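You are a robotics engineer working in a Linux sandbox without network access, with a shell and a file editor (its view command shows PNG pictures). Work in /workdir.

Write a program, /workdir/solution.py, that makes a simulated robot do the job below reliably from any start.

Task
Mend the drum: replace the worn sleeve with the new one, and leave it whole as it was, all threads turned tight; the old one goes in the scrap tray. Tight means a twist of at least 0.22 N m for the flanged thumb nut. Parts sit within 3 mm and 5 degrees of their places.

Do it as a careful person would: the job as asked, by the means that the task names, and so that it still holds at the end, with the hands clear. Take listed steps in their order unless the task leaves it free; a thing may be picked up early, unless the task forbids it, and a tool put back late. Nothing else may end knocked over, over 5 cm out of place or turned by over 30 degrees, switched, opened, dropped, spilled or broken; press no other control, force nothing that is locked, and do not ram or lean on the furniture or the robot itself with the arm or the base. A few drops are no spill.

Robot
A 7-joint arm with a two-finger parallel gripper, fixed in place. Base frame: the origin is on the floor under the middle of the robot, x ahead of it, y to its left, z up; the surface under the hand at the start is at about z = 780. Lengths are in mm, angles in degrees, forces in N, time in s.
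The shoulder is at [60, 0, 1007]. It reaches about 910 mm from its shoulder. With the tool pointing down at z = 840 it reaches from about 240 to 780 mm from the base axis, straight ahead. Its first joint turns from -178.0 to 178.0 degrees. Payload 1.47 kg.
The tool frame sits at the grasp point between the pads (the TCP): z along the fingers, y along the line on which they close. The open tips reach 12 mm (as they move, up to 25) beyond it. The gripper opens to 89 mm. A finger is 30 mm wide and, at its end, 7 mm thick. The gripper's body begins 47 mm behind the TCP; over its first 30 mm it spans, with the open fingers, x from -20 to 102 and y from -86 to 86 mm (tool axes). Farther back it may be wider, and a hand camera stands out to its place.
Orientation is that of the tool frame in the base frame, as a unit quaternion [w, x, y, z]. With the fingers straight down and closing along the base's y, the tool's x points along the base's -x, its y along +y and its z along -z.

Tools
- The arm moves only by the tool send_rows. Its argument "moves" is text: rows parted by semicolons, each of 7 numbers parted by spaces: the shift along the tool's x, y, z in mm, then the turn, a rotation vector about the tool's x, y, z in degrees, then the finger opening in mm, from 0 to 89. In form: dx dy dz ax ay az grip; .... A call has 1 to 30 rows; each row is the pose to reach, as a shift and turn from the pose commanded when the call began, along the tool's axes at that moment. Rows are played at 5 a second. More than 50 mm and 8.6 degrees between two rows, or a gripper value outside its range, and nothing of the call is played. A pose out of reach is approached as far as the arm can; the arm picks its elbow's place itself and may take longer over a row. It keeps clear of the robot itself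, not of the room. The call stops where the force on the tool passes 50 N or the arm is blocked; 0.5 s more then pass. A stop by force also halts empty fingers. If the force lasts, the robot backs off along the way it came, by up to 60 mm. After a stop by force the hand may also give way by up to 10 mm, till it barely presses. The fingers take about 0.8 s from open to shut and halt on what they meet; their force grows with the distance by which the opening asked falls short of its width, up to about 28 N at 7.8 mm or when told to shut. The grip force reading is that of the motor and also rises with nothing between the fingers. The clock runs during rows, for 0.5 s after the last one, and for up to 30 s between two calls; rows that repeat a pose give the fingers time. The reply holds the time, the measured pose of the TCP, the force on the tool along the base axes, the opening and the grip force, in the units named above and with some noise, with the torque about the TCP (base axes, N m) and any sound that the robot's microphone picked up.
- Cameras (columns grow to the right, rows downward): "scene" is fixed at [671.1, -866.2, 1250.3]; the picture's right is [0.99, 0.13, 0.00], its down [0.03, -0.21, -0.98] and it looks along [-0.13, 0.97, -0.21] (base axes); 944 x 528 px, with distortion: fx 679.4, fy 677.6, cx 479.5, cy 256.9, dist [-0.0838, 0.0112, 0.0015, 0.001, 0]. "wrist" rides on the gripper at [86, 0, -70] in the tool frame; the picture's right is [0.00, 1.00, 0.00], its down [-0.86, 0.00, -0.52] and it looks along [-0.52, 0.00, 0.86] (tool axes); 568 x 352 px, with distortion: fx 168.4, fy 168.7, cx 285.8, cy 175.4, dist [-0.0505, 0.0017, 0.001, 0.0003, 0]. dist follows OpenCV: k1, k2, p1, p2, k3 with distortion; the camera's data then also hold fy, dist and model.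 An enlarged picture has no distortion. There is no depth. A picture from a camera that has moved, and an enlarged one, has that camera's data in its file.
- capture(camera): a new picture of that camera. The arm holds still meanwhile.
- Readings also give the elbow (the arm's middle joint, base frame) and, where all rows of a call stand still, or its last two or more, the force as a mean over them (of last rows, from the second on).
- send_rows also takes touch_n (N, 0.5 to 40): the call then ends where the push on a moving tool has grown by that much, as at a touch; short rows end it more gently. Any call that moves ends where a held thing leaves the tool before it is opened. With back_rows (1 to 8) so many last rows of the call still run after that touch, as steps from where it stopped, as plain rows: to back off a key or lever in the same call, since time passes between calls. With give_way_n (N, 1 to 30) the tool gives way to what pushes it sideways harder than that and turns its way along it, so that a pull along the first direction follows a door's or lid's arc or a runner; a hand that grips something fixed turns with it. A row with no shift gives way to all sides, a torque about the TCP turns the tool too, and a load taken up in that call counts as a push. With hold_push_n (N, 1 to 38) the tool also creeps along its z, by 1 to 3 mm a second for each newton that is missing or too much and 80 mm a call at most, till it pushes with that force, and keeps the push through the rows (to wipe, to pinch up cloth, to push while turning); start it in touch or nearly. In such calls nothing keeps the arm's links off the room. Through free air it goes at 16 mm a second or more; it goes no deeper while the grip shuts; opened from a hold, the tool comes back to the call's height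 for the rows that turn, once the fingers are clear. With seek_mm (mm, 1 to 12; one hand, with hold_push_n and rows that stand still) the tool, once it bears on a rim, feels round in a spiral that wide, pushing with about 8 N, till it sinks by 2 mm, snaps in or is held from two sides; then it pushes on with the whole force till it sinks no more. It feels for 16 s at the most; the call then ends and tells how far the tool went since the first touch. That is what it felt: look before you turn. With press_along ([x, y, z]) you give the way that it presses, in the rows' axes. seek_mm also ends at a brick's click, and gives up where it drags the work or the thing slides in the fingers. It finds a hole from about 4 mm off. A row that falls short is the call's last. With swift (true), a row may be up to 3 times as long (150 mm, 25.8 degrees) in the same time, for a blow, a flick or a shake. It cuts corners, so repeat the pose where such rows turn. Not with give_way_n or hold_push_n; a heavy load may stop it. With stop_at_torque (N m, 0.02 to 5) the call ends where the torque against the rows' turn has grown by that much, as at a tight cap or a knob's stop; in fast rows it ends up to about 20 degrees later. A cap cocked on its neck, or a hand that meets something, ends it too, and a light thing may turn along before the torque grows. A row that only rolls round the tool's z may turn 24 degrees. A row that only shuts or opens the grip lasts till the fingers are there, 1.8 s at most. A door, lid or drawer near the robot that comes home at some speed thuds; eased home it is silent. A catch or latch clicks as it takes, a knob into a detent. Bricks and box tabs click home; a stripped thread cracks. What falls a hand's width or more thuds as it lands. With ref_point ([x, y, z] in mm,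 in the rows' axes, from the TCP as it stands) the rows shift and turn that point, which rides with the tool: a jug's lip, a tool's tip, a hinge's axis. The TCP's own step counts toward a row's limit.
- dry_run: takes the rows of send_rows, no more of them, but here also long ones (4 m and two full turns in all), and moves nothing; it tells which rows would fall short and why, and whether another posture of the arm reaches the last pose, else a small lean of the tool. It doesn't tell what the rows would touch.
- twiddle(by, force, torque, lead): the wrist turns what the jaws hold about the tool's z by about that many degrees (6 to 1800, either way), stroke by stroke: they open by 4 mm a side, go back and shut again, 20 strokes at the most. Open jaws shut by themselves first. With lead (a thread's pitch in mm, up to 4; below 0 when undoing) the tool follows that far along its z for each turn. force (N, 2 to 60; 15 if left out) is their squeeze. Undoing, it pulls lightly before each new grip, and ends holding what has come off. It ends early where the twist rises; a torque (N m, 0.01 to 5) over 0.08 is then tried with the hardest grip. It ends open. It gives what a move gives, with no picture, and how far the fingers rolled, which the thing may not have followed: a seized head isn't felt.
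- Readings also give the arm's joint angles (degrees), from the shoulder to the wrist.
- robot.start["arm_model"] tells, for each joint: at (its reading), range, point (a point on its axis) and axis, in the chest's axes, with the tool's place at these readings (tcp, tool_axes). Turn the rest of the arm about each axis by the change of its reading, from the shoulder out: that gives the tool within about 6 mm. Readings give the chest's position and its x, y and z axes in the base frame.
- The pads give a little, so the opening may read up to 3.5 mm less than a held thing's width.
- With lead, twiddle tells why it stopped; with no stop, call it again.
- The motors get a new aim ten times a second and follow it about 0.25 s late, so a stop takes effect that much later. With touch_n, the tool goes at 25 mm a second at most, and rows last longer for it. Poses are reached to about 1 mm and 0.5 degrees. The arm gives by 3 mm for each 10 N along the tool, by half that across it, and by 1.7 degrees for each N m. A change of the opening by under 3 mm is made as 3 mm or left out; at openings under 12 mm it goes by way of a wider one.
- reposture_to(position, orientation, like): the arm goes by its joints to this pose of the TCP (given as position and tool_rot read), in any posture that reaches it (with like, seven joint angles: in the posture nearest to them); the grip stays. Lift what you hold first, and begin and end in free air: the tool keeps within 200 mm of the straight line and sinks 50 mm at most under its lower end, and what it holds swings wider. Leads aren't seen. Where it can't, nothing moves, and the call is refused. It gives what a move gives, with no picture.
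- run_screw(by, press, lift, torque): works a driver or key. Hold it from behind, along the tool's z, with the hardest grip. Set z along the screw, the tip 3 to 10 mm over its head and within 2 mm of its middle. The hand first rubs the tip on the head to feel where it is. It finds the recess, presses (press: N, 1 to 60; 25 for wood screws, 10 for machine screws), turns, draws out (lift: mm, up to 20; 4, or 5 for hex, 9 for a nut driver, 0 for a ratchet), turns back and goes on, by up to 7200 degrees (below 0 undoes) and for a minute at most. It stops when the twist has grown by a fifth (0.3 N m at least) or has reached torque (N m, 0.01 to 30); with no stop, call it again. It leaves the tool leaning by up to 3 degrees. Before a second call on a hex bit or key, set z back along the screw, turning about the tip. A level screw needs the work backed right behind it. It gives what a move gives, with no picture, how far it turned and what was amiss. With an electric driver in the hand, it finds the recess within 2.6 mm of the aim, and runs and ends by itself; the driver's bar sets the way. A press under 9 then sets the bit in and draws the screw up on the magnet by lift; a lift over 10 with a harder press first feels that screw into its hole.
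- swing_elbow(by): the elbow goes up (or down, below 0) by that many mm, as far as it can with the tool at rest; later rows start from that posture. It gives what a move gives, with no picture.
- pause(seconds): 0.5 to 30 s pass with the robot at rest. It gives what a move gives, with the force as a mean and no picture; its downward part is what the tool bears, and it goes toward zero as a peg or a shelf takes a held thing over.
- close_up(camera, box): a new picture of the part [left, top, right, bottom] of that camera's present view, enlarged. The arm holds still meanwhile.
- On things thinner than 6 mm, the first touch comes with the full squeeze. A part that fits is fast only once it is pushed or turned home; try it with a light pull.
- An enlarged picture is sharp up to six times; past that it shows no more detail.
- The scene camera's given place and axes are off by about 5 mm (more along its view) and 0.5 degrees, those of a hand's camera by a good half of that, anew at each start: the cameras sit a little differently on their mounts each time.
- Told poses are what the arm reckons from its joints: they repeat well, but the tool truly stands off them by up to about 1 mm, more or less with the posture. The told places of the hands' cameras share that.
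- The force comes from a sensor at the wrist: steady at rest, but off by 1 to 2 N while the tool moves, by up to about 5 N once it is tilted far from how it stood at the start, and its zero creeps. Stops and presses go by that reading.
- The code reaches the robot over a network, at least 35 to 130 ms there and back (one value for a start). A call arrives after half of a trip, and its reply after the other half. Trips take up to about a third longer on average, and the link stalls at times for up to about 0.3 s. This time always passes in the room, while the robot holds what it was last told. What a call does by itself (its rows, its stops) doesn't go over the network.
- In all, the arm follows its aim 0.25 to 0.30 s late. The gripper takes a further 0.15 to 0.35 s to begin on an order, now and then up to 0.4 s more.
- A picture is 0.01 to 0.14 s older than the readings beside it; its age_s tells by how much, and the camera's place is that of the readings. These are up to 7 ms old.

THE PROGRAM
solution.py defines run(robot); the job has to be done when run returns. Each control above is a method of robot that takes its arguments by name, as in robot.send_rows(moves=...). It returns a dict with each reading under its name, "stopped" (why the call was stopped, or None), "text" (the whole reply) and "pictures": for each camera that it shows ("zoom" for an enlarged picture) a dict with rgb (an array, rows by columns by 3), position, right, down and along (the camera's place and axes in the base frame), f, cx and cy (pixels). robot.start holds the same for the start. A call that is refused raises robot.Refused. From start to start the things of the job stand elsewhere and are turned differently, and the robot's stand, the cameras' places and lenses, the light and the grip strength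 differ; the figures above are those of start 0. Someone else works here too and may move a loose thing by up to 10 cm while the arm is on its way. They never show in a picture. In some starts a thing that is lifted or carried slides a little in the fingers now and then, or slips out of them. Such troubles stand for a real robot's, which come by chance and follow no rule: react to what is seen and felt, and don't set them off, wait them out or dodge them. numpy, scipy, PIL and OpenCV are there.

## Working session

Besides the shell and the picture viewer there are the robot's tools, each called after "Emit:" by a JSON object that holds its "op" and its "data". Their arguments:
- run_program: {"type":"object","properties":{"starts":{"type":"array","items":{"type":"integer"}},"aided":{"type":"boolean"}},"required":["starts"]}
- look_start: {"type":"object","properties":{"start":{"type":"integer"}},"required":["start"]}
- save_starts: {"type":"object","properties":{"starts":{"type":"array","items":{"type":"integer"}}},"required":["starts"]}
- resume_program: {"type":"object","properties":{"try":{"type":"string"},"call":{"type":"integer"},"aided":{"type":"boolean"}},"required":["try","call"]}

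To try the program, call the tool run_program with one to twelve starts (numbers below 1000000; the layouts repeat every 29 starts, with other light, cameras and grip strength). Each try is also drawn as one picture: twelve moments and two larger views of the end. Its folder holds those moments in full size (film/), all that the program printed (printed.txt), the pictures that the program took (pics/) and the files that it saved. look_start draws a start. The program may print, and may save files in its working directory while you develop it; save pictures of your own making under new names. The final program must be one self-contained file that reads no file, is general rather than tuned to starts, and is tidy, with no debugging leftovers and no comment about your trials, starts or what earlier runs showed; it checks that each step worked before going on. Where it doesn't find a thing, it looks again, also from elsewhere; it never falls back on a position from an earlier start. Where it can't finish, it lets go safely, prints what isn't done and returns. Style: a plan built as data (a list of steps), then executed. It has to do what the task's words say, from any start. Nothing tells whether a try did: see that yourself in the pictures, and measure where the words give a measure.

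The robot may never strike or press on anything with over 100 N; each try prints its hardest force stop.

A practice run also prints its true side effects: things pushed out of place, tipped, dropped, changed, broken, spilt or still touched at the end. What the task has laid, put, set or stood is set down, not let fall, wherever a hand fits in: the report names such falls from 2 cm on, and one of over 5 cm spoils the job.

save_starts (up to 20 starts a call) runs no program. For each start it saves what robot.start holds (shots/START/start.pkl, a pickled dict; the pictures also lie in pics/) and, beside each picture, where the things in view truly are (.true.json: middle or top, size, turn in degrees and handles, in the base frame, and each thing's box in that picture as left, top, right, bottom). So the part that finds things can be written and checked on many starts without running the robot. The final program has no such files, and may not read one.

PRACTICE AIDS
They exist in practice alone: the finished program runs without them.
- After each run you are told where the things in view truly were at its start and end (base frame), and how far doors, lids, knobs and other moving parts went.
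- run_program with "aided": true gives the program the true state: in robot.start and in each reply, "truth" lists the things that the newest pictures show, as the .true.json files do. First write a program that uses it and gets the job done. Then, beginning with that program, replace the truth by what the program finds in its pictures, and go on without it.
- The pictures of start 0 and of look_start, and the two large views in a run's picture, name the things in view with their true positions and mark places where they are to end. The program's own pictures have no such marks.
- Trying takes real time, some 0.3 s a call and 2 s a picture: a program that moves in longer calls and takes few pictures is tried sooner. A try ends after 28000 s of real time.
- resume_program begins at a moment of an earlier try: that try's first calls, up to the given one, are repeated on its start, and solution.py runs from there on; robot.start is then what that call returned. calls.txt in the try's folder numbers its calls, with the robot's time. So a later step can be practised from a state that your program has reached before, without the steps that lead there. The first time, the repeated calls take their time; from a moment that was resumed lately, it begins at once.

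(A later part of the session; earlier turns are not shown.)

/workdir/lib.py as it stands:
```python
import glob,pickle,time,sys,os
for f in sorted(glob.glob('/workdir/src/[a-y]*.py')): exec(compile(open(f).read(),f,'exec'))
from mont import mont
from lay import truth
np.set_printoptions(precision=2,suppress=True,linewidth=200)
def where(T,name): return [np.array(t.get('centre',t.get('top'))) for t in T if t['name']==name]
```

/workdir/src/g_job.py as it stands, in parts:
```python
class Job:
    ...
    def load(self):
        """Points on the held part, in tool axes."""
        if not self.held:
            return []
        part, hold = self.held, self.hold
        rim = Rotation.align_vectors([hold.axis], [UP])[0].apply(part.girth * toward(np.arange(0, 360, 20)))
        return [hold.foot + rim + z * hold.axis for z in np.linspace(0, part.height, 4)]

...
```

Emit:
{"op": "run_program", "data": {"starts": [200,201,202,203,204,205,206,207,208,209,210,211]}}

```text
start 200: the program ran to its end; ended at 1747 s after 817 calls; force stops 0; side effects: dr fine on the floor; picture: runs/025_start200/film.png
truly, at the start (base frame, mm): arbor block middle [670.0, 215.0, 867.0], turned -79.0 degrees; new sleeve middle [700.0, 130.0, 796.0], turned -75.0 degrees; spacer ring middle [670.0, 215.0, 848.0], turned -79.0 degrees; blue sleeve middle [670.0, 215.0, 870.0], turned -79.0 degrees; spacer ring middle [670.0, 215.0, 892.0], turned -79.0 degrees; yellow sleeve middle [670.0, 215.0, 914.0], turned -79.0 degrees; flanged thumb nut middle [670.0, 215.0, 940.0], turned -79.0 degrees; worn sleeve middle [670.0, 215.0, 826.0], turned -79.0 degrees; scrap top [595.0, 493.0, 784.0], turned -59.0 degrees; wooden holder middle [489.0, -166.0, 859.0],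 turned 7.0 degrees; wooden holder middle [396.0, -252.0, 859.0], turned -86.0 degrees; wooden holder middle [595.0, -150.0, 859.0], turned 12.0 degrees; wooden holder middle [506.0, -268.0, 859.0], turned -84.0 degrees
truly, at the end (base frame, mm): arbor block middle [670.0, 215.0, 867.0], turned -79.0 degrees; new sleeve middle [670.0, 215.0, 826.0], turned -107.0 degrees; spacer ring middle [670.0, 215.0, 848.0], turned -89.0 degrees; blue sleeve middle [670.0, 216.0, 870.0], turned -74.0 degrees; spacer ring middle [671.0, 215.0, 892.0], turned -74.0 degrees; flanged thumb nut middle [575.0, 96.0, 790.0], turned 63.0 degrees; worn sleeve middle [594.0, 489.0, 800.0], turned -161.0 degrees; scrap top [595.0, 494.0, 784.0], turned -59.0 degrees; wooden holder middle [595.0, -150.0, 859.0], turned 12.0 degrees; wooden holder middle [705.0, -163.0, 859.0], turned 5.0 degrees; wooden holder middle [489.0, -166.0, 859.0], turned 7.0 degrees; wooden holder middle [613.0, -252.0, 859.0], turned -80.0 degrees; wooden holder middle [506.0, -268.0, 859.0], turned -84.0 degrees; wooden holder middle [396.0, -252.0, 859.0], turned -86.0 degrees; wooden holder middle [628.0, -358.0, 859.0], turned -83.0 degrees; wooden holder middle [522.0, -362.0, 859.0], turned -85.0 degrees
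Setback: the upper ring slipped out of the fingers.
Setback: the yellow sleeve slipped out of the fingers.
Setback: the yellow sleeve is nowhere to be seen.
Setback: the yellow sleeve is nowhere to be seen.
Setback: the yellow sleeve is nowhere to be seen.
Setback: the yellow sleeve is nowhere to be seen.
Setback: the yellow sleeve is nowhere to be seen.
Setback: the yellow sleeve is nowhere to be seen.
Setback: the yellow sleeve is nowhere to be seen.
Setback: the yellow sleeve is nowhere to be seen.
Setback: the yellow sleeve is nowhere to be seen.
Setback: the yellow sleeve is nowhere to be seen.
Setback: the yellow sleeve is nowhere to be seen.
Stopped, as the yellow sleeve is nowhere to be seen. Not done: fit yellow sleeve, screw on nut

start 201: the program ran to its end; ended at 855 s after 466 calls; force stops 0; side effects: none; picture: runs/025_start201/film.png
truly, at the start (base frame, mm): arbor block middle [252.0, 624.0, 867.0], turned -94.0 degrees; new sleeve middle [394.0, 505.0, 796.0], turned -33.0 degrees; spacer ring middle [252.0, 624.0, 848.0], turned -94.0 degrees; blue sleeve middle [252.0, 624.0, 870.0], turned -94.0 degrees; spacer ring middle [252.0, 624.0, 892.0], turned -94.0 degrees; yellow sleeve middle [252.0, 624.0, 914.0], turned -94.0 degrees; flanged thumb nut middle [252.0, 624.0, 940.0], turned -94.0 degrees; worn sleeve middle [252.0, 624.0, 826.0], turned -94.0 degrees; scrap top [100.0, 740.0, 784.0], turned -69.0 degrees; wooden holder middle [499.0, 123.0, 859.0], turned 52.0 degrees; wooden holder middle [562.0, 209.0, 859.0], turned 57.0 degrees; wooden holder middle [494.0, -4.0, 859.0], turned -41.0 degrees; wooden holder middle [582.0, 63.0, 859.0], turned -39.0 degrees; wooden holder middle [647.0, 149.0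, 859.0], turned -35.0 degrees; wooden holder middle [649.0, 278.0, 859.0], turned 50.0 degrees
truly, at the end (base frame, mm): arbor block middle [252.0, 624.0, 867.0], turned -94.0 degrees; new sleeve middle [252.0, 624.0, 826.0], turned 8.0 degrees; spacer ring middle [253.0, 623.0, 848.0], turned -112.0 degrees; blue sleeve middle [253.0, 623.0, 870.0], turned -93.0 degrees; spacer ring middle [252.0, 624.0, 892.0], turned -94.0 degrees; yellow sleeve middle [253.0, 623.0, 914.0], turned -99.0 degrees; flanged thumb nut middle [252.0, 624.0, 940.0], turned 100.0 degrees; worn sleeve middle [100.0, 738.0, 800.0], turned 131.0 degrees; scrap top [100.0, 740.0, 784.0], turned -69.0 degrees; wooden holder middle [191.0, 460.0, 859.0], turned -45.0 degrees; leaflet middle [427.0, 739.0, 913.0], turned -45.0 degrees; scrap tray middle [100.0, 740.0, 797.0], turned -69.0 degrees
Setback: the hand met something on its way down.
Setback: the lower ring is not where it was.

start 202: the program ran to its end; ended at 829 s after 430 calls; force stops 0; side effects: none; picture: runs/025_start202/film.png
truly, at the start (base frame, mm): arbor block middle [524.0, 378.0, 867.0], turned -40.0 degrees; new sleeve middle [641.0, 312.0, 796.0], turned -37.0 degrees; spacer ring middle [524.0, 378.0, 848.0], turned -40.0 degrees; blue sleeve middle [524.0, 378.0, 870.0], turned -40.0 degrees; spacer ring middle [524.0, 378.0, 892.0], turned -40.0 degrees; yellow sleeve middle [524.0, 378.0, 914.0], turned -40.0 degrees; flanged thumb nut middle [524.0, 378.0, 940.0], turned -40.0 degrees; worn sleeve middle [524.0, 378.0, 826.0], turned -40.0 degrees; scrap top [265.0, 536.0, 784.0], turned -47.0 degrees; wooden holder middle [368.0, 283.0, 859.0], turned -45.0 degrees
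truly, at the end (base frame, mm): arbor block middle [524.0, 378.0, 867.0], turned -40.0 degrees; new sleeve middle [524.0, 378.0, 826.0], turned 23.0 degrees; spacer ring middle [523.0, 377.0, 848.0], turned -40.0 degrees; blue sleeve middle [523.0, 378.0, 870.0], turned 21.0 degrees; spacer ring middle [524.0, 377.0, 892.0], turned -45.0 degrees; yellow sleeve middle [524.0, 378.0, 914.0], turned -59.0 degrees; flanged thumb nut middle [524.0, 378.0, 940.0], turned -101.0 degrees; worn sleeve middle [264.0, 534.0, 800.0], turned 10.0 degrees; wooden holder middle [368.0, 283.0, 859.0], turned -45.0 degrees; leaflet middle [604.0, 562.0, 913.0], turned -45.0 degrees; scrap tray middle [265.0, 536.0, 797.0], turned -47.0 degrees

start 203: the program ran to its end; ended at 846 s after 448 calls; force stops 0; side effects: none; picture: runs/025_start203/film.png
truly, at the start (base frame, mm): arbor block middle [596.0, 297.0, 867.0], turned -47.0 degrees; new sleeve middle [718.0, 167.0, 796.0], turned -43.0 degrees; spacer ring middle [596.0, 297.0, 848.0], turned -47.0 degrees; blue sleeve middle [596.0, 297.0, 870.0], turned -47.0 degrees; spacer ring middle [596.0, 297.0, 892.0], turned -47.0 degrees; yellow sleeve middle [596.0, 297.0, 914.0], turned -47.0 degrees; flanged thumb nut middle [596.0, 297.0, 940.0], turned -47.0 degrees; worn sleeve middle [596.0, 297.0, 826.0], turned -47.0 degrees; scrap top [452.0, 398.0, 784.0], turned -63.0 degrees; wooden holder middle [509.0, 142.0, 859.0], turned -45.0 degrees
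truly, at the end (base frame, mm): arbor block middle [596.0, 297.0, 867.0], turned -47.0 degrees; new sleeve middle [596.0, 297.0, 826.0], turned -174.0 degrees; spacer ring middle [596.0, 297.0, 848.0], turned -51.0 degrees; blue sleeve middle [595.0, 297.0, 870.0], turned -92.0 degrees; spacer ring middle [595.0, 298.0, 892.0], turned -42.0 degrees; yellow sleeve middle [595.0, 297.0, 914.0], turned -58.0 degrees; flanged thumb nut middle [596.0, 297.0, 940.0], turned -121.0 degrees; worn sleeve middle [453.0, 397.0, 800.0], turned -26.0 degrees; scrap top [452.0, 398.0, 784.0], turned -63.0 degrees; wooden holder middle [509.0, 142.0, 859.0], turned -45.0 degrees; scrap tray middle [452.0, 398.0, 797.0], turned -63.0 degrees; leaflet middle [767.0, 392.0, 913.0], turned -43.0 degrees

start 204: the program ran to its end; ended at 842 s after 432 calls; force stops 0; side effects: none; picture: runs/025_start204/film.png
truly, at the start (base frame, mm): arbor block middle [650.0, 129.0, 867.0], turned -102.0 degrees; new sleeve middle [674.0, 2.0, 796.0], turned -73.0 degrees; spacer ring middle [650.0, 129.0, 848.0], turned -102.0 degrees; blue sleeve middle [650.0, 129.0, 870.0], turned -102.0 degrees; spacer ring middle [650.0, 129.0, 892.0], turned -102.0 degrees; yellow sleeve middle [650.0, 129.0, 914.0], turned -102.0 degrees; flanged thumb nut middle [650.0, 129.0, 940.0], turned -102.0 degrees; worn sleeve middle [650.0, 129.0, 826.0], turned -102.0 degrees; scrap top [616.0, 321.0, 784.0], turned -87.0 degrees; wooden holder middle [510.0, 140.0, 859.0], turned -90.0 degrees
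truly, at the end (base frame, mm): arbor block middle [650.0, 129.0, 867.0], turned -102.0 degrees; new sleeve middle [650.0, 129.0, 826.0], turned -26.0 degrees; spacer ring middle [651.0, 129.0, 848.0], turned -99.0 degrees; blue sleeve middle [650.0, 130.0, 870.0], turned -121.0 degrees; spacer ring middle [651.0, 129.0, 892.0], turned -91.0 degrees; yellow sleeve middle [651.0, 129.0, 914.0], turned -95.0 degrees; flanged thumb nut middle [650.0, 129.0, 940.0], turned 133.0 degrees; worn sleeve middle [618.0, 318.0, 800.0], turned 101.0 degrees; scrap top [616.0, 321.0, 784.0], turned -87.0 degrees; wooden holder middle [510.0, 140.0, 859.0], turned -90.0 degrees; scrap tray middle [616.0, 321.0, 797.0], turned -87.0 degrees; leaflet middle [869.0, 111.0, 913.0], turned -89.0 degrees

start 205: the program ran to its end; ended at 832 s after 443 calls; force stops 0; side effects: none; picture: runs/025_start205/film.png
truly, at the start (base frame, mm): arbor block middle [448.0, -382.0, 867.0], turned -141.0 degrees; new sleeve middle [261.0, -532.0, 796.0], turned -129.0 degrees; spacer ring middle [448.0, -382.0, 848.0], turned -141.0 degrees; blue sleeve middle [448.0, -382.0, 870.0], turned -141.0 degrees; spacer ring middle [448.0, -382.0, 892.0], turned -141.0 degrees; yellow sleeve middle [448.0, -382.0, 914.0], turned -141.0 degrees; flanged thumb nut middle [448.0, -382.0, 940.0], turned -141.0 degrees; worn sleeve middle [448.0, -382.0, 826.0], turned -141.0 degrees; scrap top [565.0, -274.0, 784.0], turned -133.0 degrees; wooden holder middle [-54.0, -605.0, 859.0], turned -38.0 degrees; wooden holder middle [32.0, -668.0, 859.0], turned -33.0 degrees; wooden holder middle [283.0, -297.0, 859.0], turned -135.0 degrees; wooden holder middle [-181.0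, -600.0, 859.0], turned -131.0 degrees; wooden holder middle [-114.0, -688.0, 859.0], turned -129.0 degrees; wooden holder middle [101.0, -756.0, 859.0], turned -40.0 degrees; wooden holder middle [-28.0, -753.0, 859.0], turned -125.0 degrees
truly, at the end (base frame, mm): arbor block middle [447.0, -382.0, 867.0], turned -141.0 degrees; new sleeve middle [448.0, -381.0, 826.0], turned 104.0 degrees; spacer ring middle [447.0, -382.0, 848.0], turned -130.0 degrees; blue sleeve middle [447.0, -382.0, 870.0], turned -146.0 degrees; spacer ring middle [447.0, -382.0, 892.0], turned -125.0 degrees; yellow sleeve middle [447.0, -382.0, 914.0], turned 153.0 degrees; flanged thumb nut middle [447.0, -382.0, 940.0], turned 121.0 degrees; worn sleeve middle [565.0, -274.0, 800.0], turned -85.0 degrees; scrap top [565.0, -274.0, 784.0], turned -133.0 degrees; wooden holder middle [283.0, -297.0, 859.0], turned -135.0 degrees; leaflet middle [562.0, -534.0, 913.0], turned -135.0 degrees; scrap tray middle [565.0, -274.0, 797.0], turned -133.0 degrees

start 206: the program ran to its end; ended at 893 s after 502 calls; force stops 0; side effects: none; picture: runs/025_start206/film.png
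truly, at the start (base frame, mm): arbor block middle [527.0, 359.0, 867.0], turned -63.0 degrees; new sleeve middle [680.0, 207.0, 796.0], turned -43.0 degrees; spacer ring middle [527.0, 359.0, 848.0], turned -63.0 degrees; blue sleeve middle [527.0, 359.0, 870.0], turned -63.0 degrees; spacer ring middle [527.0, 359.0, 892.0], turned -63.0 degrees; yellow sleeve middle [527.0, 359.0, 914.0], turned -63.0 degrees; flanged thumb nut middle [527.0, 359.0, 940.0], turned -63.0 degrees; worn sleeve middle [527.0, 359.0, 826.0], turned -63.0 degrees; scrap top [343.0, 525.0, 784.0], turned -13.0 degrees; wooden holder middle [438.0, 212.0, 859.0], turned -45.0 degrees; scrap tray middle [343.0, 525.0, 797.0], turned -13.0 degrees
truly, at the end (base frame, mm): arbor block middle [527.0, 360.0, 867.0], turned -63.0 degrees; new sleeve middle [527.0, 359.0, 826.0], turned -164.0 degrees; spacer ring middle [527.0, 360.0, 848.0], turned -73.0 degrees; blue sleeve middle [528.0, 359.0, 870.0], turned -73.0 degrees; spacer ring middle [528.0, 359.0, 892.0], turned -67.0 degrees; yellow sleeve middle [527.0, 360.0, 914.0], turned -68.0 degrees; flanged thumb nut middle [527.0, 360.0, 940.0], turned 68.0 degrees; worn sleeve middle [339.0, 525.0, 800.0], turned 106.0 degrees; scrap top [343.0, 525.0, 784.0], turned -13.0 degrees; wooden holder middle [438.0, 212.0, 859.0], turned -45.0 degrees; leaflet middle [688.0, 472.0, 913.0], turned -44.0 degrees; scrap tray middle [343.0, 525.0, 797.0], turned -13.0 degrees
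Setback: the fingers did not get the nut.
Setback: the nut is not where it was.

start 207: the program ran to its end; ended at 908 s after 460 calls; force stops 0; side effects: none; picture: runs/025_start207/film.png
truly, at the start (base frame, mm): arbor block middle [552.0, 19.0, 867.0], turned -61.0 degrees; new sleeve middle [665.0, -3.0, 796.0], turned -105.0 degrees; spacer ring middle [552.0, 19.0, 848.0], turned -61.0 degrees; blue sleeve middle [552.0, 19.0, 870.0], turned -61.0 degrees; spacer ring middle [552.0, 19.0, 892.0], turned -61.0 degrees; yellow sleeve middle [552.0, 19.0, 914.0], turned -61.0 degrees; flanged thumb nut middle [552.0, 19.0, 940.0], turned -61.0 degrees; worn sleeve middle [552.0, 19.0, 826.0], turned -61.0 degrees; scrap top [618.0, 397.0, 784.0], turned -98.0 degrees; wooden holder middle [489.0, -266.0, 859.0], turned 7.0 degrees; wooden holder middle [396.0, -352.0, 859.0], turned -86.0 degrees; wooden holder middle [595.0, -250.0, 859.0], turned 12.0 degrees; wooden holder middle [506.0, -368.0, 859.0], turned -84.0 degrees; wooden holder middle [412.0, -455.0, 859.0], turned 3.0 degrees; wooden holder middle [510.0, 190.0, 859.0], turned -90.0 degrees; wooden holder middle [613.0, -352.0, 859.0], turned -80.0 degrees
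truly, at the end (base frame, mm): arbor block middle [552.0, 19.0, 867.0], turned -61.0 degrees; new sleeve middle [553.0, 19.0, 826.0], turned 133.0 degrees; spacer ring middle [553.0, 19.0, 848.0], turned -82.0 degrees; blue sleeve middle [552.0, 19.0, 870.0], turned -72.0 degrees; spacer ring middle [552.0, 19.0, 892.0], turned -76.0 degrees; yellow sleeve middle [552.0, 18.0, 914.0], turned -61.0 degrees; flanged thumb nut middle [552.0, 19.0, 940.0], turned -128.0 degrees; worn sleeve middle [619.0, 396.0, 800.0], turned 101.0 degrees; scrap top [618.0, 397.0, 784.0], turned -98.0 degrees; wooden holder middle [510.0, 190.0, 859.0], turned -90.0 degrees; wooden holder middle [489.0, -266.0, 859.0], turned 7.0 degrees; wooden holder middle [595.0, -250.0, 859.0], turned 12.0 degrees; wooden holder middle [705.0, -263.0, 859.0], turned 5.0 degrees; wooden holder middle [396.0, -352.0, 859.0], turned -86.0 degrees
Setback: the new sleeve has to be gripped anew.

start 208: the program ran to its end; ended at 928 s after 485 calls; force stops 0; side effects: none; picture: runs/025_start208/film.png
truly, at the start (base frame, mm): arbor block middle [391.0, 548.0, 867.0], turned -3.0 degrees; new sleeve middle [479.0, 557.0, 796.0], turned -4.0 degrees; spacer ring middle [391.0, 548.0, 848.0], turned -3.0 degrees; blue sleeve middle [391.0, 548.0, 870.0], turned -3.0 degrees; spacer ring middle [391.0, 548.0, 892.0], turned -3.0 degrees; yellow sleeve middle [391.0, 548.0, 914.0], turned -3.0 degrees; flanged thumb nut middle [391.0, 548.0, 940.0], turned -3.0 degrees; worn sleeve middle [391.0, 548.0, 826.0], turned -3.0 degrees; scrap top [48.0, 519.0, 784.0], turned -8.0 degrees; wooden holder middle [310.0, 410.0, 859.0], turned 0.0 degrees
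truly, at the end (base frame, mm): arbor block middle [391.0, 548.0, 867.0], turned -4.0 degrees; new sleeve middle [391.0, 549.0, 826.0], turned 180.0 degrees; spacer ring middle [391.0, 549.0, 848.0], turned 1.0 degrees; blue sleeve middle [391.0, 548.0, 870.0], turned -5.0 degrees; spacer ring middle [391.0, 549.0, 892.0], turned 1.0 degrees; yellow sleeve middle [391.0, 548.0, 914.0], turned -134.0 degrees; flanged thumb nut middle [391.0, 548.0, 940.0], turned -168.0 degrees; worn sleeve middle [48.0, 519.0, 800.0], turned -14.0 degrees; scrap top [48.0, 519.0, 784.0], turned -8.0 degrees; wooden holder middle [310.0, 410.0, 859.0], turned 0.0 degrees; leaflet middle [283.0, 765.0, 913.0], turned -2.0 degrees; scrap tray middle [48.0, 519.0, 797.0], turned -8.0 degrees
Setback: the hand met something on its way down.
Setback: the new sleeve is not where it was.
Setback: the lower ring slipped out of the fingers.

start 209: the program ran to its end; ended at 955 s after 469 calls; force stops 0; side effects: none; picture: runs/025_start209/film.png
truly, at the start (base frame, mm): arbor block middle [158.0, -653.0, 867.0], turned 170.0 degrees; new sleeve middle [27.0, -682.0, 796.0], turned -158.0 degrees; spacer ring middle [158.0, -653.0, 848.0], turned 170.0 degrees; blue sleeve middle [158.0, -653.0, 870.0], turned 170.0 degrees; spacer ring middle [158.0, -653.0, 892.0], turned 170.0 degrees; yellow sleeve middle [158.0, -653.0, 914.0], turned 170.0 degrees; flanged thumb nut middle [158.0, -653.0, 940.0], turned 170.0 degrees; worn sleeve middle [158.0, -653.0, 826.0], turned 170.0 degrees; scrap top [408.0, -633.0, 784.0], turned 159.0 degrees; wooden holder middle [190.0, -510.0, 859.0], turned 180.0 degrees
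truly, at the end (base frame, mm): arbor block middle [158.0, -654.0, 867.0], turned 170.0 degrees; new sleeve middle [159.0, -654.0, 826.0], turned -97.0 degrees; spacer ring middle [158.0, -654.0, 848.0], turned 152.0 degrees; blue sleeve middle [158.0, -654.0, 870.0], turned 176.0 degrees; spacer ring middle [158.0, -654.0, 892.0], turned 175.0 degrees; yellow sleeve middle [158.0, -654.0, 914.0], turned 160.0 degrees; flanged thumb nut middle [158.0, -654.0, 940.0], turned -50.0 degrees; worn sleeve middle [408.0, -635.0, 800.0], turned 50.0 degrees; scrap top [408.0, -633.0, 784.0], turned 159.0 degrees; wooden holder middle [190.0, -510.0, 859.0], turned 180.0 degrees; leaflet middle [240.0, -849.0, 913.0], turned 179.0 degrees; scrap tray middle [408.0, -633.0, 797.0], turned 159.0 degrees
Setback: the fingers did not get the lower ring.
Setback: the lower ring is not where it was.

start 210: the program ran to its end; ended at 900 s after 490 calls; force stops 0; side effects: none; picture: runs/025_start210/film.png
truly, at the start (base frame, mm): arbor block middle [534.0, -33.0, 867.0], turned -40.0 degrees; new sleeve middle [591.0, -13.0, 820.0], turned -66.0 degrees; spacer ring middle [535.0, -33.0, 848.0], turned -37.0 degrees; blue sleeve middle [535.0, -33.0, 870.0], turned -37.0 degrees; spacer ring middle [535.0, -33.0, 892.0], turned -37.0 degrees; yellow sleeve middle [535.0, -33.0, 914.0], turned -37.0 degrees; flanged thumb nut middle [534.0, -33.0, 940.0], turned -36.0 degrees; worn sleeve middle [535.0, -33.0, 826.0], turned -37.0 degrees; scrap top [572.0, 305.0, 784.0], turned -103.0 degrees; wooden holder middle [410.0, 140.0, 859.0], turned -90.0 degrees
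truly, at the end (base frame, mm): arbor block middle [534.0, -33.0, 867.0], turned -40.0 degrees; new sleeve middle [534.0, -33.0, 826.0], turned 143.0 degrees; spacer ring middle [534.0, -33.0, 848.0], turned -139.0 degrees; blue sleeve middle [534.0, -33.0, 870.0], turned 107.0 degrees; spacer ring middle [534.0, -33.0, 892.0], turned -42.0 degrees; yellow sleeve middle [534.0, -33.0, 914.0], turned -42.0 degrees; flanged thumb nut middle [534.0, -33.0, 940.0], turned -37.0 degrees; worn sleeve middle [571.0, 305.0, 800.0], turned 93.0 degrees; scrap top [572.0, 306.0, 784.0], turned -103.0 degrees; wooden holder middle [410.0, 140.0, 859.0], turned -90.0 degrees; wooden holder middle [495.0, -300.0, 859.0], turned 12.0 degrees; wooden holder middle [389.0, -316.0, 859.0], turned 7.0 degrees; wooden holder middle [605.0, -313.0, 859.0], turned 5.0 degrees; wooden holder middle [513.0, -402.0, 859.0], turned -80.0 degrees
Setback: the yellow sleeve slipped out of the fingers.

start 211: the program ran to its end; ended at 994 s after 527 calls; force stops 0; side effects: none; picture: runs/025_start211/film.png
truly, at the start (base frame, mm): arbor block middle [546.0, 326.0, 867.0], turned -48.0 degrees; new sleeve middle [612.0, 251.0, 796.0], turned -36.0 degrees; spacer ring middle [546.0, 326.0, 848.0], turned -48.0 degrees; blue sleeve middle [546.0, 326.0, 870.0], turned -48.0 degrees; spacer ring middle [546.0, 326.0, 892.0], turned -48.0 degrees; yellow sleeve middle [546.0, 326.0, 914.0], turned -48.0 degrees; flanged thumb nut middle [546.0, 326.0, 940.0], turned -48.0 degrees; worn sleeve middle [546.0, 326.0, 826.0], turned -48.0 degrees; scrap top [307.0, 463.0, 784.0], turned -45.0 degrees; wooden holder middle [368.0, 283.0, 859.0], turned -45.0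 degrees; scrap tray middle [307.0, 463.0, 797.0], turned -45.0 degrees
truly, at the end (base frame, mm): arbor block middle [546.0, 326.0, 867.0], turned -49.0 degrees; new sleeve middle [547.0, 327.0, 826.0], turned -56.0 degrees; spacer ring middle [547.0, 326.0, 848.0], turned -179.0 degrees; blue sleeve middle [546.0, 327.0, 870.0], turned -49.0 degrees; spacer ring middle [547.0, 327.0, 892.0], turned -40.0 degrees; yellow sleeve middle [546.0, 327.0, 914.0], turned -74.0 degrees; flanged thumb nut middle [546.0, 326.0, 940.0], turned -70.0 degrees; worn sleeve middle [311.0, 462.0, 800.0], turned -170.0 degrees; scrap top [307.0, 463.0, 784.0], turned -45.0 degrees; wooden holder middle [368.0, 283.0, 859.0], turned -45.0 degrees; leaflet middle [642.0, 503.0, 913.0], turned -45.0 degrees; scrap tray middle [307.0, 463.0, 797.0], turned -45.0 degrees; wooden holder middle [739.0, 32.0, 859.0], turned 57.0 degrees
Setback: the yellow sleeve slipped out of the fingers.
Setback: the fingers did not get the lower ring.
Setback: the lower ring is not where it was.
Setback: the lower ring has to be gripped anew.
```

View /workdir/runs/025_start200/film.png

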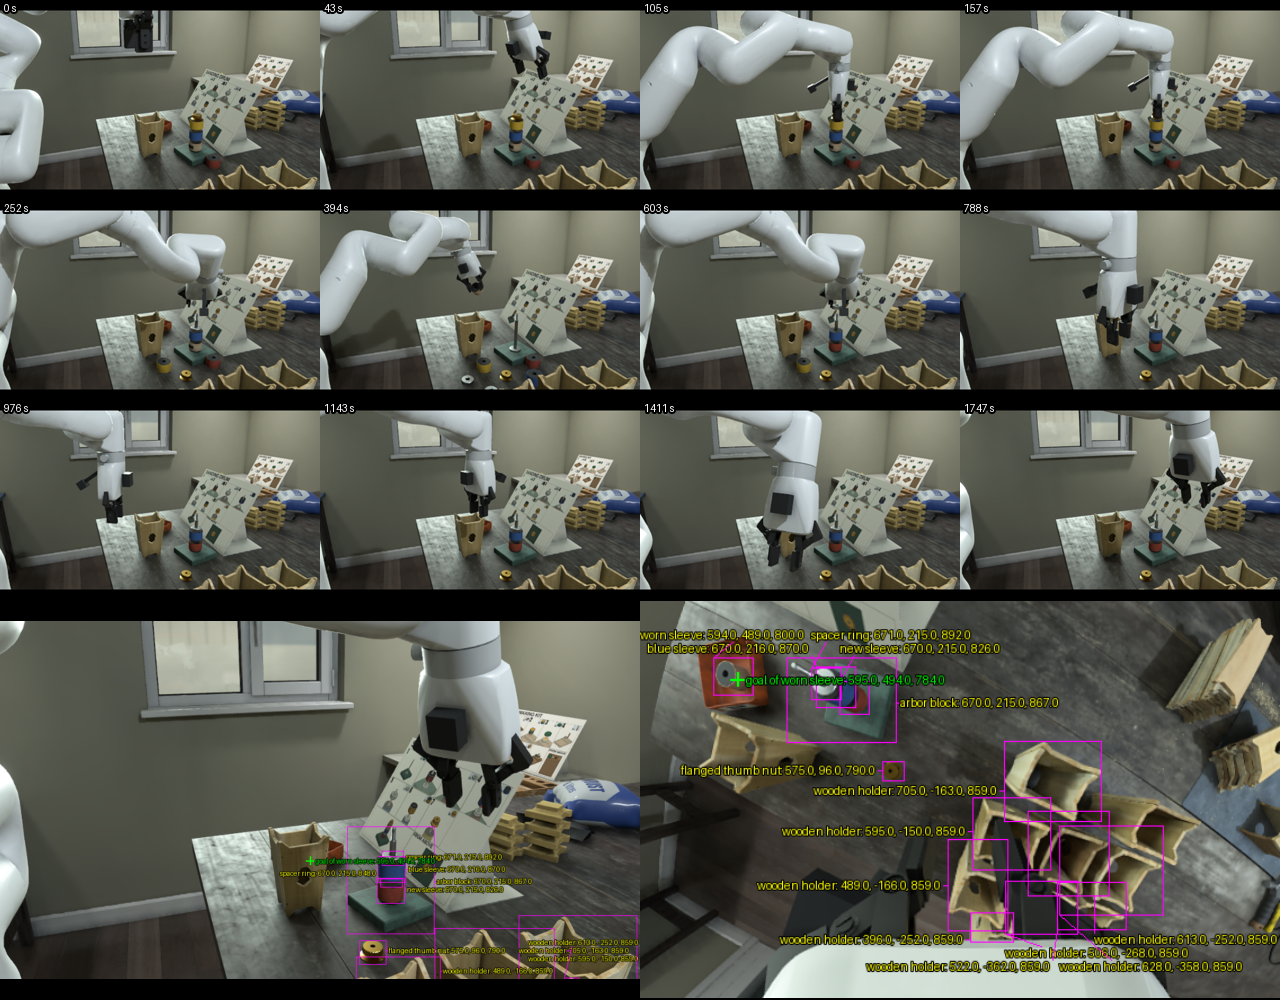

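```bash
cd /workdir; ls runs/025_start200 runs/025_start200/pics | head -20; ls runs/025_start200/pics | wc -l; sed -n 1,5p runs/025_start200/calls.txt | cut -c1-300; grep -n -i -E "left|thud" runs/025_start200/calls.txt | cut -c1-300
```

```text
runs/025_start200:
calls.txt
film
film.png
pics
printed.txt
solution.py

runs/025_start200/pics:
000_scene.json
000_scene.png
000_wrist.json
000_wrist.png
001_scene.json
001_scene.png
004_wrist.json
004_wrist.png
006_zoom.json
006_zoom.png
008_zoom.json
560
1 0.1 s capture
2 5.9 s reposture_to
3 6.0 s capture
4 7.7 s send_rows
5 7.8 s close_up
```

```bash
cd /workdir && awk '$2>600 && $2<720' runs/025_start200/calls.txt | tr '\n' ';' | cut -c1-3000; echo; python3 - <<'P'
import json,glob,os
calls={int(l.split()[0]):float(l.split()[1]) for l in open('runs/025_start200/calls.txt')}
for f in sorted(glob.glob('runs/025_start200/pics/*.json')):
    n=int(os.path.basename(f).split('_')[0])
    if 560<calls.get(n,0)<740:
        d=json.load(open(f)); print(n,calls[n],[round(x) for x in d['position']],[round(x,2) for x in d['along']])
P
cat src/f_bench.py
```

```text
318 602.6 s send_rows;319 602.7 s close_up;320 602.9 s close_up;321 604.5 s send_rows;322 605.7 s send_rows;323 606.9 s send_rows;324 608.2 s send_rows;325 610.0 s send_rows;326 611.2 s send_rows;327 614.3 s send_rows;328 615.5 s send_rows;329 617.2 s send_rows;330 618.4 s send_rows;331 620.3 s send_rows;332 622.1 s send_rows;333 623.5 s send_rows;334 625.1 s send_rows;335 625.2 s close_up;336 627.2 s send_rows;337 632.0 s send_rows;338 633.1 s send_rows;339 634.3 s send_rows;340 634.4 s close_up;341 635.4 s send_rows;342 637.8 s send_rows;343 639.0 s send_rows;344 641.3 s send_rows;345 642.7 s send_rows;346 644.0 s send_rows;347 645.4 s send_rows;348 648.0 s send_rows;349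 649.9 s send_rows;350 652.3 s send_rows;351 652.4 s close_up;352 658.4 s send_rows;353 658.5 s close_up;354 663.9 s send_rows;355 664.0 s close_up;356 671.6 s send_rows;357 673.2 s send_rows;358 673.3 s close_up;359 677.2 s send_rows;360 679.1 s reposture_to;361 681.7 s send_rows;362 681.8 s close_up;363 686.5 s send_rows;364 686.6 s close_up;365 691.5 s send_rows;366 691.6 s close_up;367 695.6 s send_rows;368 697.3 s reposture_to;369 700.1 s send_rows;370 700.2 s close_up;371 704.2 s send_rows;372 704.3 s close_up;373 707.2 s send_rows;374 707.2 s close_up;375 710.7 s send_rows;376 710.8 s close_up;377 715.4 s send_rows;378 715.5 s close_up;379 719.8 s send_rows;380 719.9 s close_up;

299 567.3 [639, 100, 1001] [0.25, 0.91, -0.33]
300 568.5 [639, 100, 1001] [0.25, 0.91, -0.33]
319 602.7 [638, 100, 1002] [0.26, 0.91, -0.33]
324 608.2 [558, -31, 886] [0.73, 0.6, -0.32]
334 625.1 [648, 97, 1000] [0.17, 0.93, -0.32]
335 625.2 [648, 97, 1000] [0.17, 0.93, -0.32]
348 648.0 [648, 99, 1000] [0.17, 0.93, -0.32]
353 658.5 [616, 16, 880] [-0.92, 0.24, -0.33]
364 686.6 [630, 104, 1001] [0.33, 0.89, -0.33]
365 691.5 [630, 104, 1001] [0.33, 0.89, -0.33]
380 719.9 [630, 104, 1000] [0.33, 0.89, -0.32]
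385 734.1 [515, 52, 889] [0.08, 0.94, -0.33]
def beyond_square(points, middle, angle, side):
    """How far the points lie outside a level square; below 0 inside it."""
    over = np.abs((points - middle) @ turn(angle * UP))[..., :2] - side / 2
    return length(np.maximum(over, 0)) + np.minimum(over.max(-1), 0)


def beyond_cylinder(points, foot, axis, radius, height):
    level = (points - foot) @ axis
    aside = length(points - foot - level[..., None] * axis) - radius
    return np.hypot(np.maximum(aside, 0), np.maximum(np.abs(level - height / 2) - height / 2, 0))


def suits_arbor(part, hold, level):
    """Whether the part can be brought down the arbor to that level with that hold."""
    if hold.by_faces or not -10 < hold.tilt < 50:
        return False
    if part.threaded:
        return abs(hold.tilt) < 2.5 and np.all(np.abs(hold.foot - part.hold.foot) < [1.5, 1.5, 4])
    hand = (hand_points(2 * part.radius) - hold.foot) @ lean(0, hold.tilt).T
    return hand[:, 2].min() > -3 and length(hand[hand[:, 2] < ARBOR_TIP + 5 - level] * FLAT).min() > 9


def clearance(part, hold, axes):
    """How far the finger tips are above the lowest point of the held part."""
    tip = finger_tip(part.span(hold)[0])
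    corners = axes[..., 2, :] @ (np.array([[-14, 0, tip], [14, 0, tip]]) - hold.foot).T
    return corners.min(-1) + part.foot_level(axes @ hold.axis)


def landing(part, hold):
    """The hand's lean for setting the held part down, and what that costs: under 1 if the part comes to stand upright."""
    tips = np.degrees(np.arccos(np.clip(LEANS[:, 2] @ hold.axis, -1, 1)))
    angles, grips = np.array(list(part.rests.items())).T[..., None]
    costs = grips + ((tips - angles) / 22) ** 2 + np.maximum(-clearance(part, hold, LEANS), 0) / 8 + np.abs(TILTS) / 1e4
    return TILTS[costs.min(0).argmin()], costs.min()


@dataclass
class Grasp:
    """The tool's axes for a hold on a part at that foot, and the room that is left round the hand."""
    foot: np.ndarray
    hold: Hold
    axes: np.ndarray
    cost: float = 0.0
    room: float = 0.0

    def place(self, foot):
        """Where the TCP is when the part is at that foot."""
        return foot - self.axes @ self.hold.foot

    @property
    def point(self):
        return self.place(self.foot) + self.axes @ GRIP


def makeshift_grasps(part):
    """All grasps on a loose part in any pose; they cost less if they are deep and soon get it upright."""
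    line = np.arange(0.5, part.height)[:, None]
    asides = range(-14, 15, 7) if abs(part.axis[2]) > 0.9 else range(-21, 22, 3)
    for heading, tilt in itertools.product(bearing(part.axis) + np.arange(0, 360, 15), (43, 30, 15, 0, -15, -30, -47, -60)):
        axes = lean(heading, tilt)
        skew = np.degrees(np.arcsin(min(abs(part.axis @ axes[:, 1]), length(np.cross(part.axis, axes[:, 1])))))
        for lift, aside in itertools.product(range(0, 31, 3), asides) if skew < 17 else ():
            place = part.middle + lift * UP + aside * toward(heading) - axes @ GRIP
            hold = Hold((part.foot - place) @ axes, part.axis @ axes)
            x, _, z = (hold.foot + line * hold.axis).T
            depth = np.sum((np.abs(x) < 14) & (z > -12) & (z < 22))
            if depth < 4 or clearance(part, hold, axes) < max(part.height / 4 * part.axis[2], 1.5):
                continue
            held = part.centred(hold)
            last_tilt, cost = landing(part, held)
            if clearance(part, held, lean(0, last_tilt)) >= part.height / 5:
                steep = max(-40 - min(tilt, last_tilt), 0)
                yield Grasp(part.foot, hold, axes, 15 + 150 * cost + skew + steep + (150 + 2 * abs(aside)) / depth)


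class Bench:
    """What is known of the things on the table, and where the hand fits between them."""

    def __init__(self, chain):
        self.chain = chain
        self.parts = make_parts()
        self.arbor, self.tray, self.relief = np.zeros(3), None, None
        self.block_turn = self.tray_turn = 0.0
        self.stack = [Part('collar', None, ((22, 0), (22, 5), (21.3, 6)), radius=22, bore=6, foot=BLOCK_TOP * UP, axis=UP)]
        for part in list(self.parts.values())[:-1]:
            self.mount(part, self.stack_top())
        self.blocked = []  # Grip points and tool axes with which the hand met something unforeseen.

    def stack_top(self):
        return self.stack[-1].foot[2] + self.stack[-1].height

    def mount(self, part, level):
        part.foot, part.axis = at_height(self.arbor, level), UP
        self.stack.append(part)

    def set_arbor(self, place):
        self.arbor = at_height(place, TABLE)
        for part in self.stack:
            part.foot = at_height(place, part.foot[2])

    def loose_parts(self):
        return [part for part in self.parts.values() if part.axis is not None and part not in self.stack]

    def ground(self, points):
        """Height of what a part would stand on at the points."""
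        return np.select([beyond_square(points, self.arbor, self.block_turn, BLOCK_SIDE) < 0,
                          beyond_square(points, self.tray, self.tray_turn, TRAY_SIDE) < 0],
                         [BLOCK_TOP, TRAY_FLOOR], TABLE)

    def open_places(self, middle, reach, step, besides=()):
        """Places on the ground round the middle that are within reach and not taken by anything known."""
        places = grid(middle, reach, step, TABLE).reshape(-1, 3)
        places[:, 2] = self.ground(places)
        free = (np.abs(length((places - self.chain.shoulder) * FLAT) - 500) < 330) & (self.from_others(places) > -15)
        for other in [self.arbor, *besides, *(part.middle for part in self.loose_parts())]:
            free &= length((places - other) * FLAT) > 18
        return places[free]

    def in_tray(self, part):
        return (part in self.loose_parts() and part.middle[2] < TRAY_RIM
                and beyond_square(part.middle, self.tray, self.tray_turn, TRAY_SIDE) < -10)

    def set_relief(self, relief):
        """Keep the relief as the map of all that is not a thing of the job."""
        cells, height = relief.cells, relief.height
        known = (height < 65) & ((beyond_square(cells, self.arbor, self.block_turn, BLOCK_SIDE) < 18)
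                                 | (beyond_square(cells, self.tray, self.tray_turn, TRAY_SIDE) < 20))
        known |= length(cells - self.arbor) < 50
        for part in self.loose_parts():
            known |= (length((cells - part.middle) * FLAT) < 45) & (TABLE + height < part.middle[2] + 45)
        height = np.where(known | (height < 20), -1, ndimage.grey_closing(height, 9) + 8)
        self.relief, self.distance = relief, distance_field(height, relief.CELL)
        top = ndimage.binary_opening(ndimage.binary_closing(relief.table | known | (height > 0), iterations=2), iterations=3)
        self.from_edge = ndimage.distance_transform_edt(top, relief.CELL)

    def from_others(self, points):
        """Distance to what is not a thing of the job."""
        index = (points - self.relief.cells[0, 0]) / self.relief.CELL
        return ndimage.map_coordinates(self.distance, np.moveaxis(index, -1, 0)[::-1], order=1, mode='nearest')

    def room(self, points, skip=(), slack=0):
        """Free distance round the points. That to the job's own things counts more, as they are known better."""
        z = points[..., 2]
        block = np.maximum(beyond_square(points, self.arbor, self.block_turn, BLOCK_SIDE), 0)
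        wall = np.maximum(np.abs(beyond_square(points, self.tray, self.tray_turn, TRAY_SIDE) + 2) - 5, 0)
        own = [np.hypot(block, np.maximum(z - BLOCK_TOP, 0)), np.hypot(wall, np.maximum(z - TRAY_RIM, 0))]
        if 'drum' not in skip:
            own.append(beyond_cylinder(points, self.arbor, UP, 8, ARBOR_TIP - TABLE))
            own.append(beyond_cylinder(points, self.arbor, UP, 25, self.stack_top() - TABLE))
        own += [beyond_cylinder(points, part.foot, part.axis, part.girth, part.height)
                for part in self.loose_parts() if part not in skip]
        return np.minimum(self.from_others(points) + slack, 2.5 * np.min(own, 0))

    def arm_room(self, joints, opening, skip=(), load=(), slack=0):
        """Least room round the hand, its load and the forearm, for each set of joint angles."""
        points, hinges, tcp, tool = self.chain.forward(joints)
        hand = np.vstack([hand_points(opening), *load])
        wrist = points[:, 5]
        balls = [(tcp - back * tool[:, :, 2], 38) for back in (185, 215, 245)]
        balls += [(wrist + aside * hinges[:, 5], 48) for aside in (-35, 0, 35)]
        balls += [(wrist - back * hinges[:, 4], 55) for back in (60, 120, 180, 240)]
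        rooms = [self.room(middle, skip) - radius for middle, radius in balls]
        rooms = [np.where(middle[:, 2] - radius > TABLE + 320, 99, room) for room, (middle, radius) in zip(rooms, balls)]
        rooms.append(self.room(tcp[:, None] + hand @ tool.transpose(0, 2, 1), skip, slack).min(1))
        return np.min(rooms, 0)

    def strain(self, points, axes):
        """Joint angles that bring the grip point to the points, and how awkward they are."""
        joints, reached = self.chain.solve(points - axes @ GRIP, axes)
        low, high = np.array([-150, -15, -90, 35, -85, 35, -130]), np.array([150, 80, 90, 128, 85, 135, 130])
        over = np.maximum(np.maximum(low - joints, joints - high), 0)
        return joints, np.where(reached & (over.max(1) < 22), (over ** 2).sum(1) / 30, np.inf)

    def swing(self, point, axes):
        """How far the camera's side is turned from the line between shoulder and point."""
        return wrap(bearing(axes[..., 0]) - bearing(point - self.chain.shoulder))

    def all_round(self, foot, hold, tilt, spacing=5):
        """Grasps at that foot from all sides."""
        headings = bearing(foot - self.chain.shoulder) + np.arange(-160, 161, spacing)
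        return [Grasp(foot, hold, axes) for axes in lean(headings, tilt)]

    def best_grasp(self, part, grasps, swing=None, skip=(), least_room=3, slack=0, lying=False):
        """Of the grasps the one that suits the arm and leaves room to come straight down, or None."""
        grasps, best = sorted(grasps, key=lambda grasp: grasp.cost), None
        for first in range(0, len(grasps), 250):
            some = grasps[first:first + 250]
            if best and best.cost < some[0].cost + 12:
                break
            points, axes = np.array([grasp.point for grasp in some]), np.array([grasp.axes for grasp in some])
            joints, costs = self.strain(points, axes)
            costs += self.strain(at_height(points, HOVER), axes)[1] + [grasp.cost for grasp in some]
            if swing is not None:
                costs += np.abs(self.swing(points, axes) - swing) / 35
            if lying:  # The part will then be taken with the hand leaning toward its top.
                later, strain = self.strain(points, lean(bearing(axes @ some[0].hold.axis), TILTS[-1]))
                costs += np.minimum(strain + 200 * (self.arm_room(later, 65, [part]) < 15), 200)
            for point, turned in self.blocked:
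                costs += (length((points - point) * FLAT) < 50) * (30 + 60 * (axes[:, :, 1] @ turned[:, 1] > 0.85))
            room = self.arm_room(joints, part.opening(some[0].hold), (part, *skip), slack=slack)
            costs += np.where(room > least_room, 600 / np.clip(room, 1, 50), np.inf)
            k = costs.argmin()
            if costs[k] < (best.cost if best else np.inf):
                best = replace(some[k], cost=costs[k], room=room[k] - slack)
        return best

    def arbor_grasp(self, part, level, hold):
        return self.best_grasp(part, self.all_round(at_height(self.arbor, level), hold, hold.tilt), skip=['drum'])

    def tray_grasp(self, part, hold):
        tilt, cost = landing(part, hold)
        return self.best_grasp(part, self.all_round(at_height(self.tray, TRAY_FLOOR), hold, tilt)) if cost < 1 else None

    def proper_grasp(self, part, swing=None):
        grasps = self.all_round(part.foot, part.hold, part.hold.tilt) if part.axis[2] > 0.995 else []
        return self.best_grasp(part, grasps, swing)

    def table_grasp(self, part, swing=None):
        """The grasp for a loose part: with its proper hold if it can be, else with any, and closer to other things."""
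        proper = self.proper_grasp(part, swing)
        if proper and proper.room > 10:
            return proper
        grasps = list(makeshift_grasps(part)) + ([replace(proper, cost=0)] if proper else [])
        for slack, by_faces in itertools.product((0, 10, 20), (False, True)):
            best = self.best_grasp(part, [grasp for grasp in grasps if grasp.hold.by_faces == by_faces], swing, slack=slack)
            if best:
                return best
        return None

    def vantage(self, target, slant, swing):
        """A grip point and tool axes from which the camera sees the target that far off the fingers' line."""
        swings, tilts = np.array(list(itertools.product(range(-135, 136, 15), (0, 20, -20, -35)))).T
        headings = bearing(target - self.chain.shoulder) + swings
        axes = lean(headings, tilts)
        over = HOVER + 10 - target[2] + (axes @ (CAMERA - GRIP))[:, 2:]
        eyes = target + over * (UP + np.tan(np.radians(slant + tilts))[:, None] * toward(headings))
        points = eyes + axes @ (GRIP - CAMERA)
        joints, strain = self.strain(points, axes)
        sight = self.room(np.linspace(target, eyes, 12)[3:], self.loose_parts()).min(0)
        costs = (strain + np.abs(swings - swing) / 35 + np.abs(tilts) / 3 - np.clip(sight, 0, 60) / 3
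                 + 1e3 * (self.arm_room(joints, 89) < 15))
        best = costs.argmin()
        return (points[best], axes[best]) if costs[best] < 500 else None

    def lanes(self):
        """Points that the hand has yet to pass at the drum, at the tray and at the new sleeve."""
        worn, new = self.parts['worn sleeve'], self.parts['new sleeve']
        grasps = [self.arbor_grasp(worn, SEAT, worn.hold), worn in self.stack and self.tray_grasp(worn, worn.hold),
                  new in self.loose_parts() and self.proper_grasp(new)]
        points = np.vstack([self.arbor] + [g.place(g.foot) + hand_points(new.opening(new.hold)) @ g.axes.T for g in grasps if g])
        return points[points[:, 2] < TABLE + 50]

    def free_spot(self, part, hold, swing):
        """The grasp at a bare spot of the table where the part is out of the way, and easy to take again."""
        spots, from_edge = self.relief.cells[::5, ::5].reshape(-1, 3), self.from_edge[::5, ::5].ravel()
        gap = np.min([self.room(spots + 15 * UP, (part,)),
                      beyond_square(spots, self.arbor, self.block_turn, BLOCK_SIDE),
                      beyond_square(spots, self.tray, self.tray_turn, TRAY_SIDE),
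                      *(length((spots - other.middle) * FLAT) - other.girth
                        for other in self.loose_parts() if other is not part)], 0)
        lane = length((spots[:, None] - self.lanes()) * FLAT).min(1)
        over_things = self.room(np.linspace(self.arbor, spots, 12) + 100 * UP, ('drum',)).min(0) < 25
        off_centre = np.maximum(np.abs(length((spots - self.chain.shoulder) * FLAT) - 500) - 100, 0)
        costs = (length(spots - self.arbor) / 20 + 40 * (lane < 45) + 6 * over_things + off_centre / 10
                 - np.minimum(gap, 70) / 3 - np.minimum(from_edge, 150) / 5)
        tilt, cost = landing(part, hold)
        feet = spots + part.foot_level(lean(0, tilt) @ hold.axis) * UP
        grasps = [replace(grasp, cost=costs[k])
                  for k in np.flatnonzero((gap > 45) & (from_edge > 65)) for grasp in self.all_round(feet[k], hold, tilt, 20)]
        return self.best_grasp(part, grasps, swing, least_room=15, lying=cost >= 1)
```

```bash
cd /workdir && grep -n -E "TROUBLE|DROP" runs/024_start121/log.txt runs/024_start124/log.txt runs/024_start116/log.txt | cut -c1-150 | head -40; cat x4.py; cat rb.py
```

```text
runs/024_start121/log.txt:178: 164.7 #102     TROUBLE the nut slipped out of the fingers
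runs/024_start121/log.txt:223: 210.4 #121    TROUBLE the nut slipped out of the fingers
runs/024_start121/log.txt:270: 251.3 #140    TROUBLE the nut slipped out of the fingers
runs/024_start121/log.txt:327: 302.2 #163    TROUBLE the nut slipped out of the fingers
runs/024_start121/log.txt:383: 360.1 #187    TROUBLE the nut slipped out of the fingers
runs/024_start121/log.txt:636: 613.0 #298    TROUBLE the worn sleeve slipped out of the fingers
runs/024_start121/log.txt:750: 709.8 #346     TROUBLE the new sleeve has to be gripped anew
runs/024_start121/log.txt:1005: 925.0 #473    TROUBLE the fingers did not get the yellow sleeve
runs/024_start121/log.txt:1018: 935.7 #479     TROUBLE the yellow sleeve is not where it was
runs/024_start124/log.txt:179: 178.6 #100    TROUBLE the hand met something on its way down
runs/024_start124/log.txt:359: 357.3 #180     TROUBLE the lower ring slipped out of the fingers
runs/024_start124/log.txt:418: 406.9 #202     TROUBLE the lower ring slipped out of the fingers
runs/024_start124/log.txt:810: 761.0 #329    TROUBLE the lower ring is nowhere to be seen
runs/024_start124/log.txt:1187:1120.8 #454    TROUBLE the lower ring is nowhere to be seen
runs/024_start124/log.txt:1550:1462.5 #569    TROUBLE the lower ring is nowhere to be seen
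runs/024_start124/log.txt:1884:1784.0 #678    TROUBLE the lower ring is nowhere to be seen
runs/024_start124/log.txt:2192:2065.7 #775    TROUBLE the lower ring is nowhere to be seen
runs/024_start116/log.txt:681: 640.8 #345    TROUBLE the yellow sleeve slipped out of the fingers
runs/024_start116/log.txt:759: 717.0 #376     TROUBLE the yellow sleeve has to be gripped anew
runs/024_start116/log.txt:945: 904.2 #494    TROUBLE the yellow sleeve has to be gripped anew

class _Dropper:
    """Dev only: lets the held part go at random moments, as a slip would."""
    def __init__(s, r, chance):
        s._r = r; s.start = r.start; s.Refused = r.Refused; s.held = None; s.left = None; s.chance = chance; s.n = 0
        s.rng = np.random.default_rng(int(abs(r.start['pictures']['scene']['position'][0]) * 100) + _SEED)
    def __getattr__(s, n): return getattr(s._r, n)
    def send_rows(s, **k):
        j = _L['job']; rows = k['moves'].split(';')
        if j.held is not s.held:
            s.held = j.held; s.left = s.rng.integers(5, 60) if j.held and s.n < 4 and s.rng.random() < s.chance * (2.5 if j.held.threaded else 1) else None
        moving = length(np.array(rows[-1].split()[:3], float)) > 8
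        if s.left is None or not moving or 'screw_down' in _L['stack']: return s._r.send_rows(**k)
        if s.left >= len(rows):
            s.left -= len(rows); return s._r.send_rows(**k)
        n = s.left; s.left = None; s.n += 1
        rows = rows[:n] + [' '.join(r.split()[:6] + ['%.1f' % (j.arm.width + 9)]) for r in rows[n:n + 3]]
        s._r.send_rows(**dict(k, moves=';'.join(rows)))
        r = dict(s._r.send_rows(moves='0 0 0 0 0 0 %.1f' % j.arm.opening)); r['stopped'] = 'stopped INJECTED: the held thing left the tool'
        return r
_SEED = 1
_dev_run = run
def run(robot): _dev_run(_Dropper(robot, 0.2))
from lib import *
from m2 import draw
def load(run):
    f=open(f'runs/{run}/shots.pkl','rb'); D=dict(shots=[])
    while f.peek(1):
        d=pickle.load(f)
        if 'pic' in d and d['pic']['rgb'].ndim<3: d['pic']['rgb']=cv2.imdecode(d['pic']['rgb'],1)
        if 'tag' in d: D['shots'].append(d)
        else: D.update(d)
    T={}
    for s in D['shots']:
        for t in s['truth'] or []: T[(t['name'],tuple(t.get('centre',t.get('top'))))]=t
    return D,list(T.values())
def view(D,k):
    s=D['shots'][k]; return View(s['pic']).remount(s['mount'])
def bench(D,T):
    B=Bench(Chain(D['start'])); tr={t['name']:t for t in T[::-1]}
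    B.set_arbor(where(T,'arbor block')[0]); B.block_turn=tr['arbor block']['yaw']
    n=[k for k in tr if k.startswith('scrap')][0]
    B.tray=at_height(where(T,n)[0],TRAY_RIM); B.tray_turn=tr[n]['yaw']
    N=B.parts['new sleeve']; N.foot=where(T,'new sleeve')[0]-16*UP; N.axis=UP
    R=Relief.__new__(Relief); R.__dict__=D['relief']; B.set_relief(R)
    return B
```

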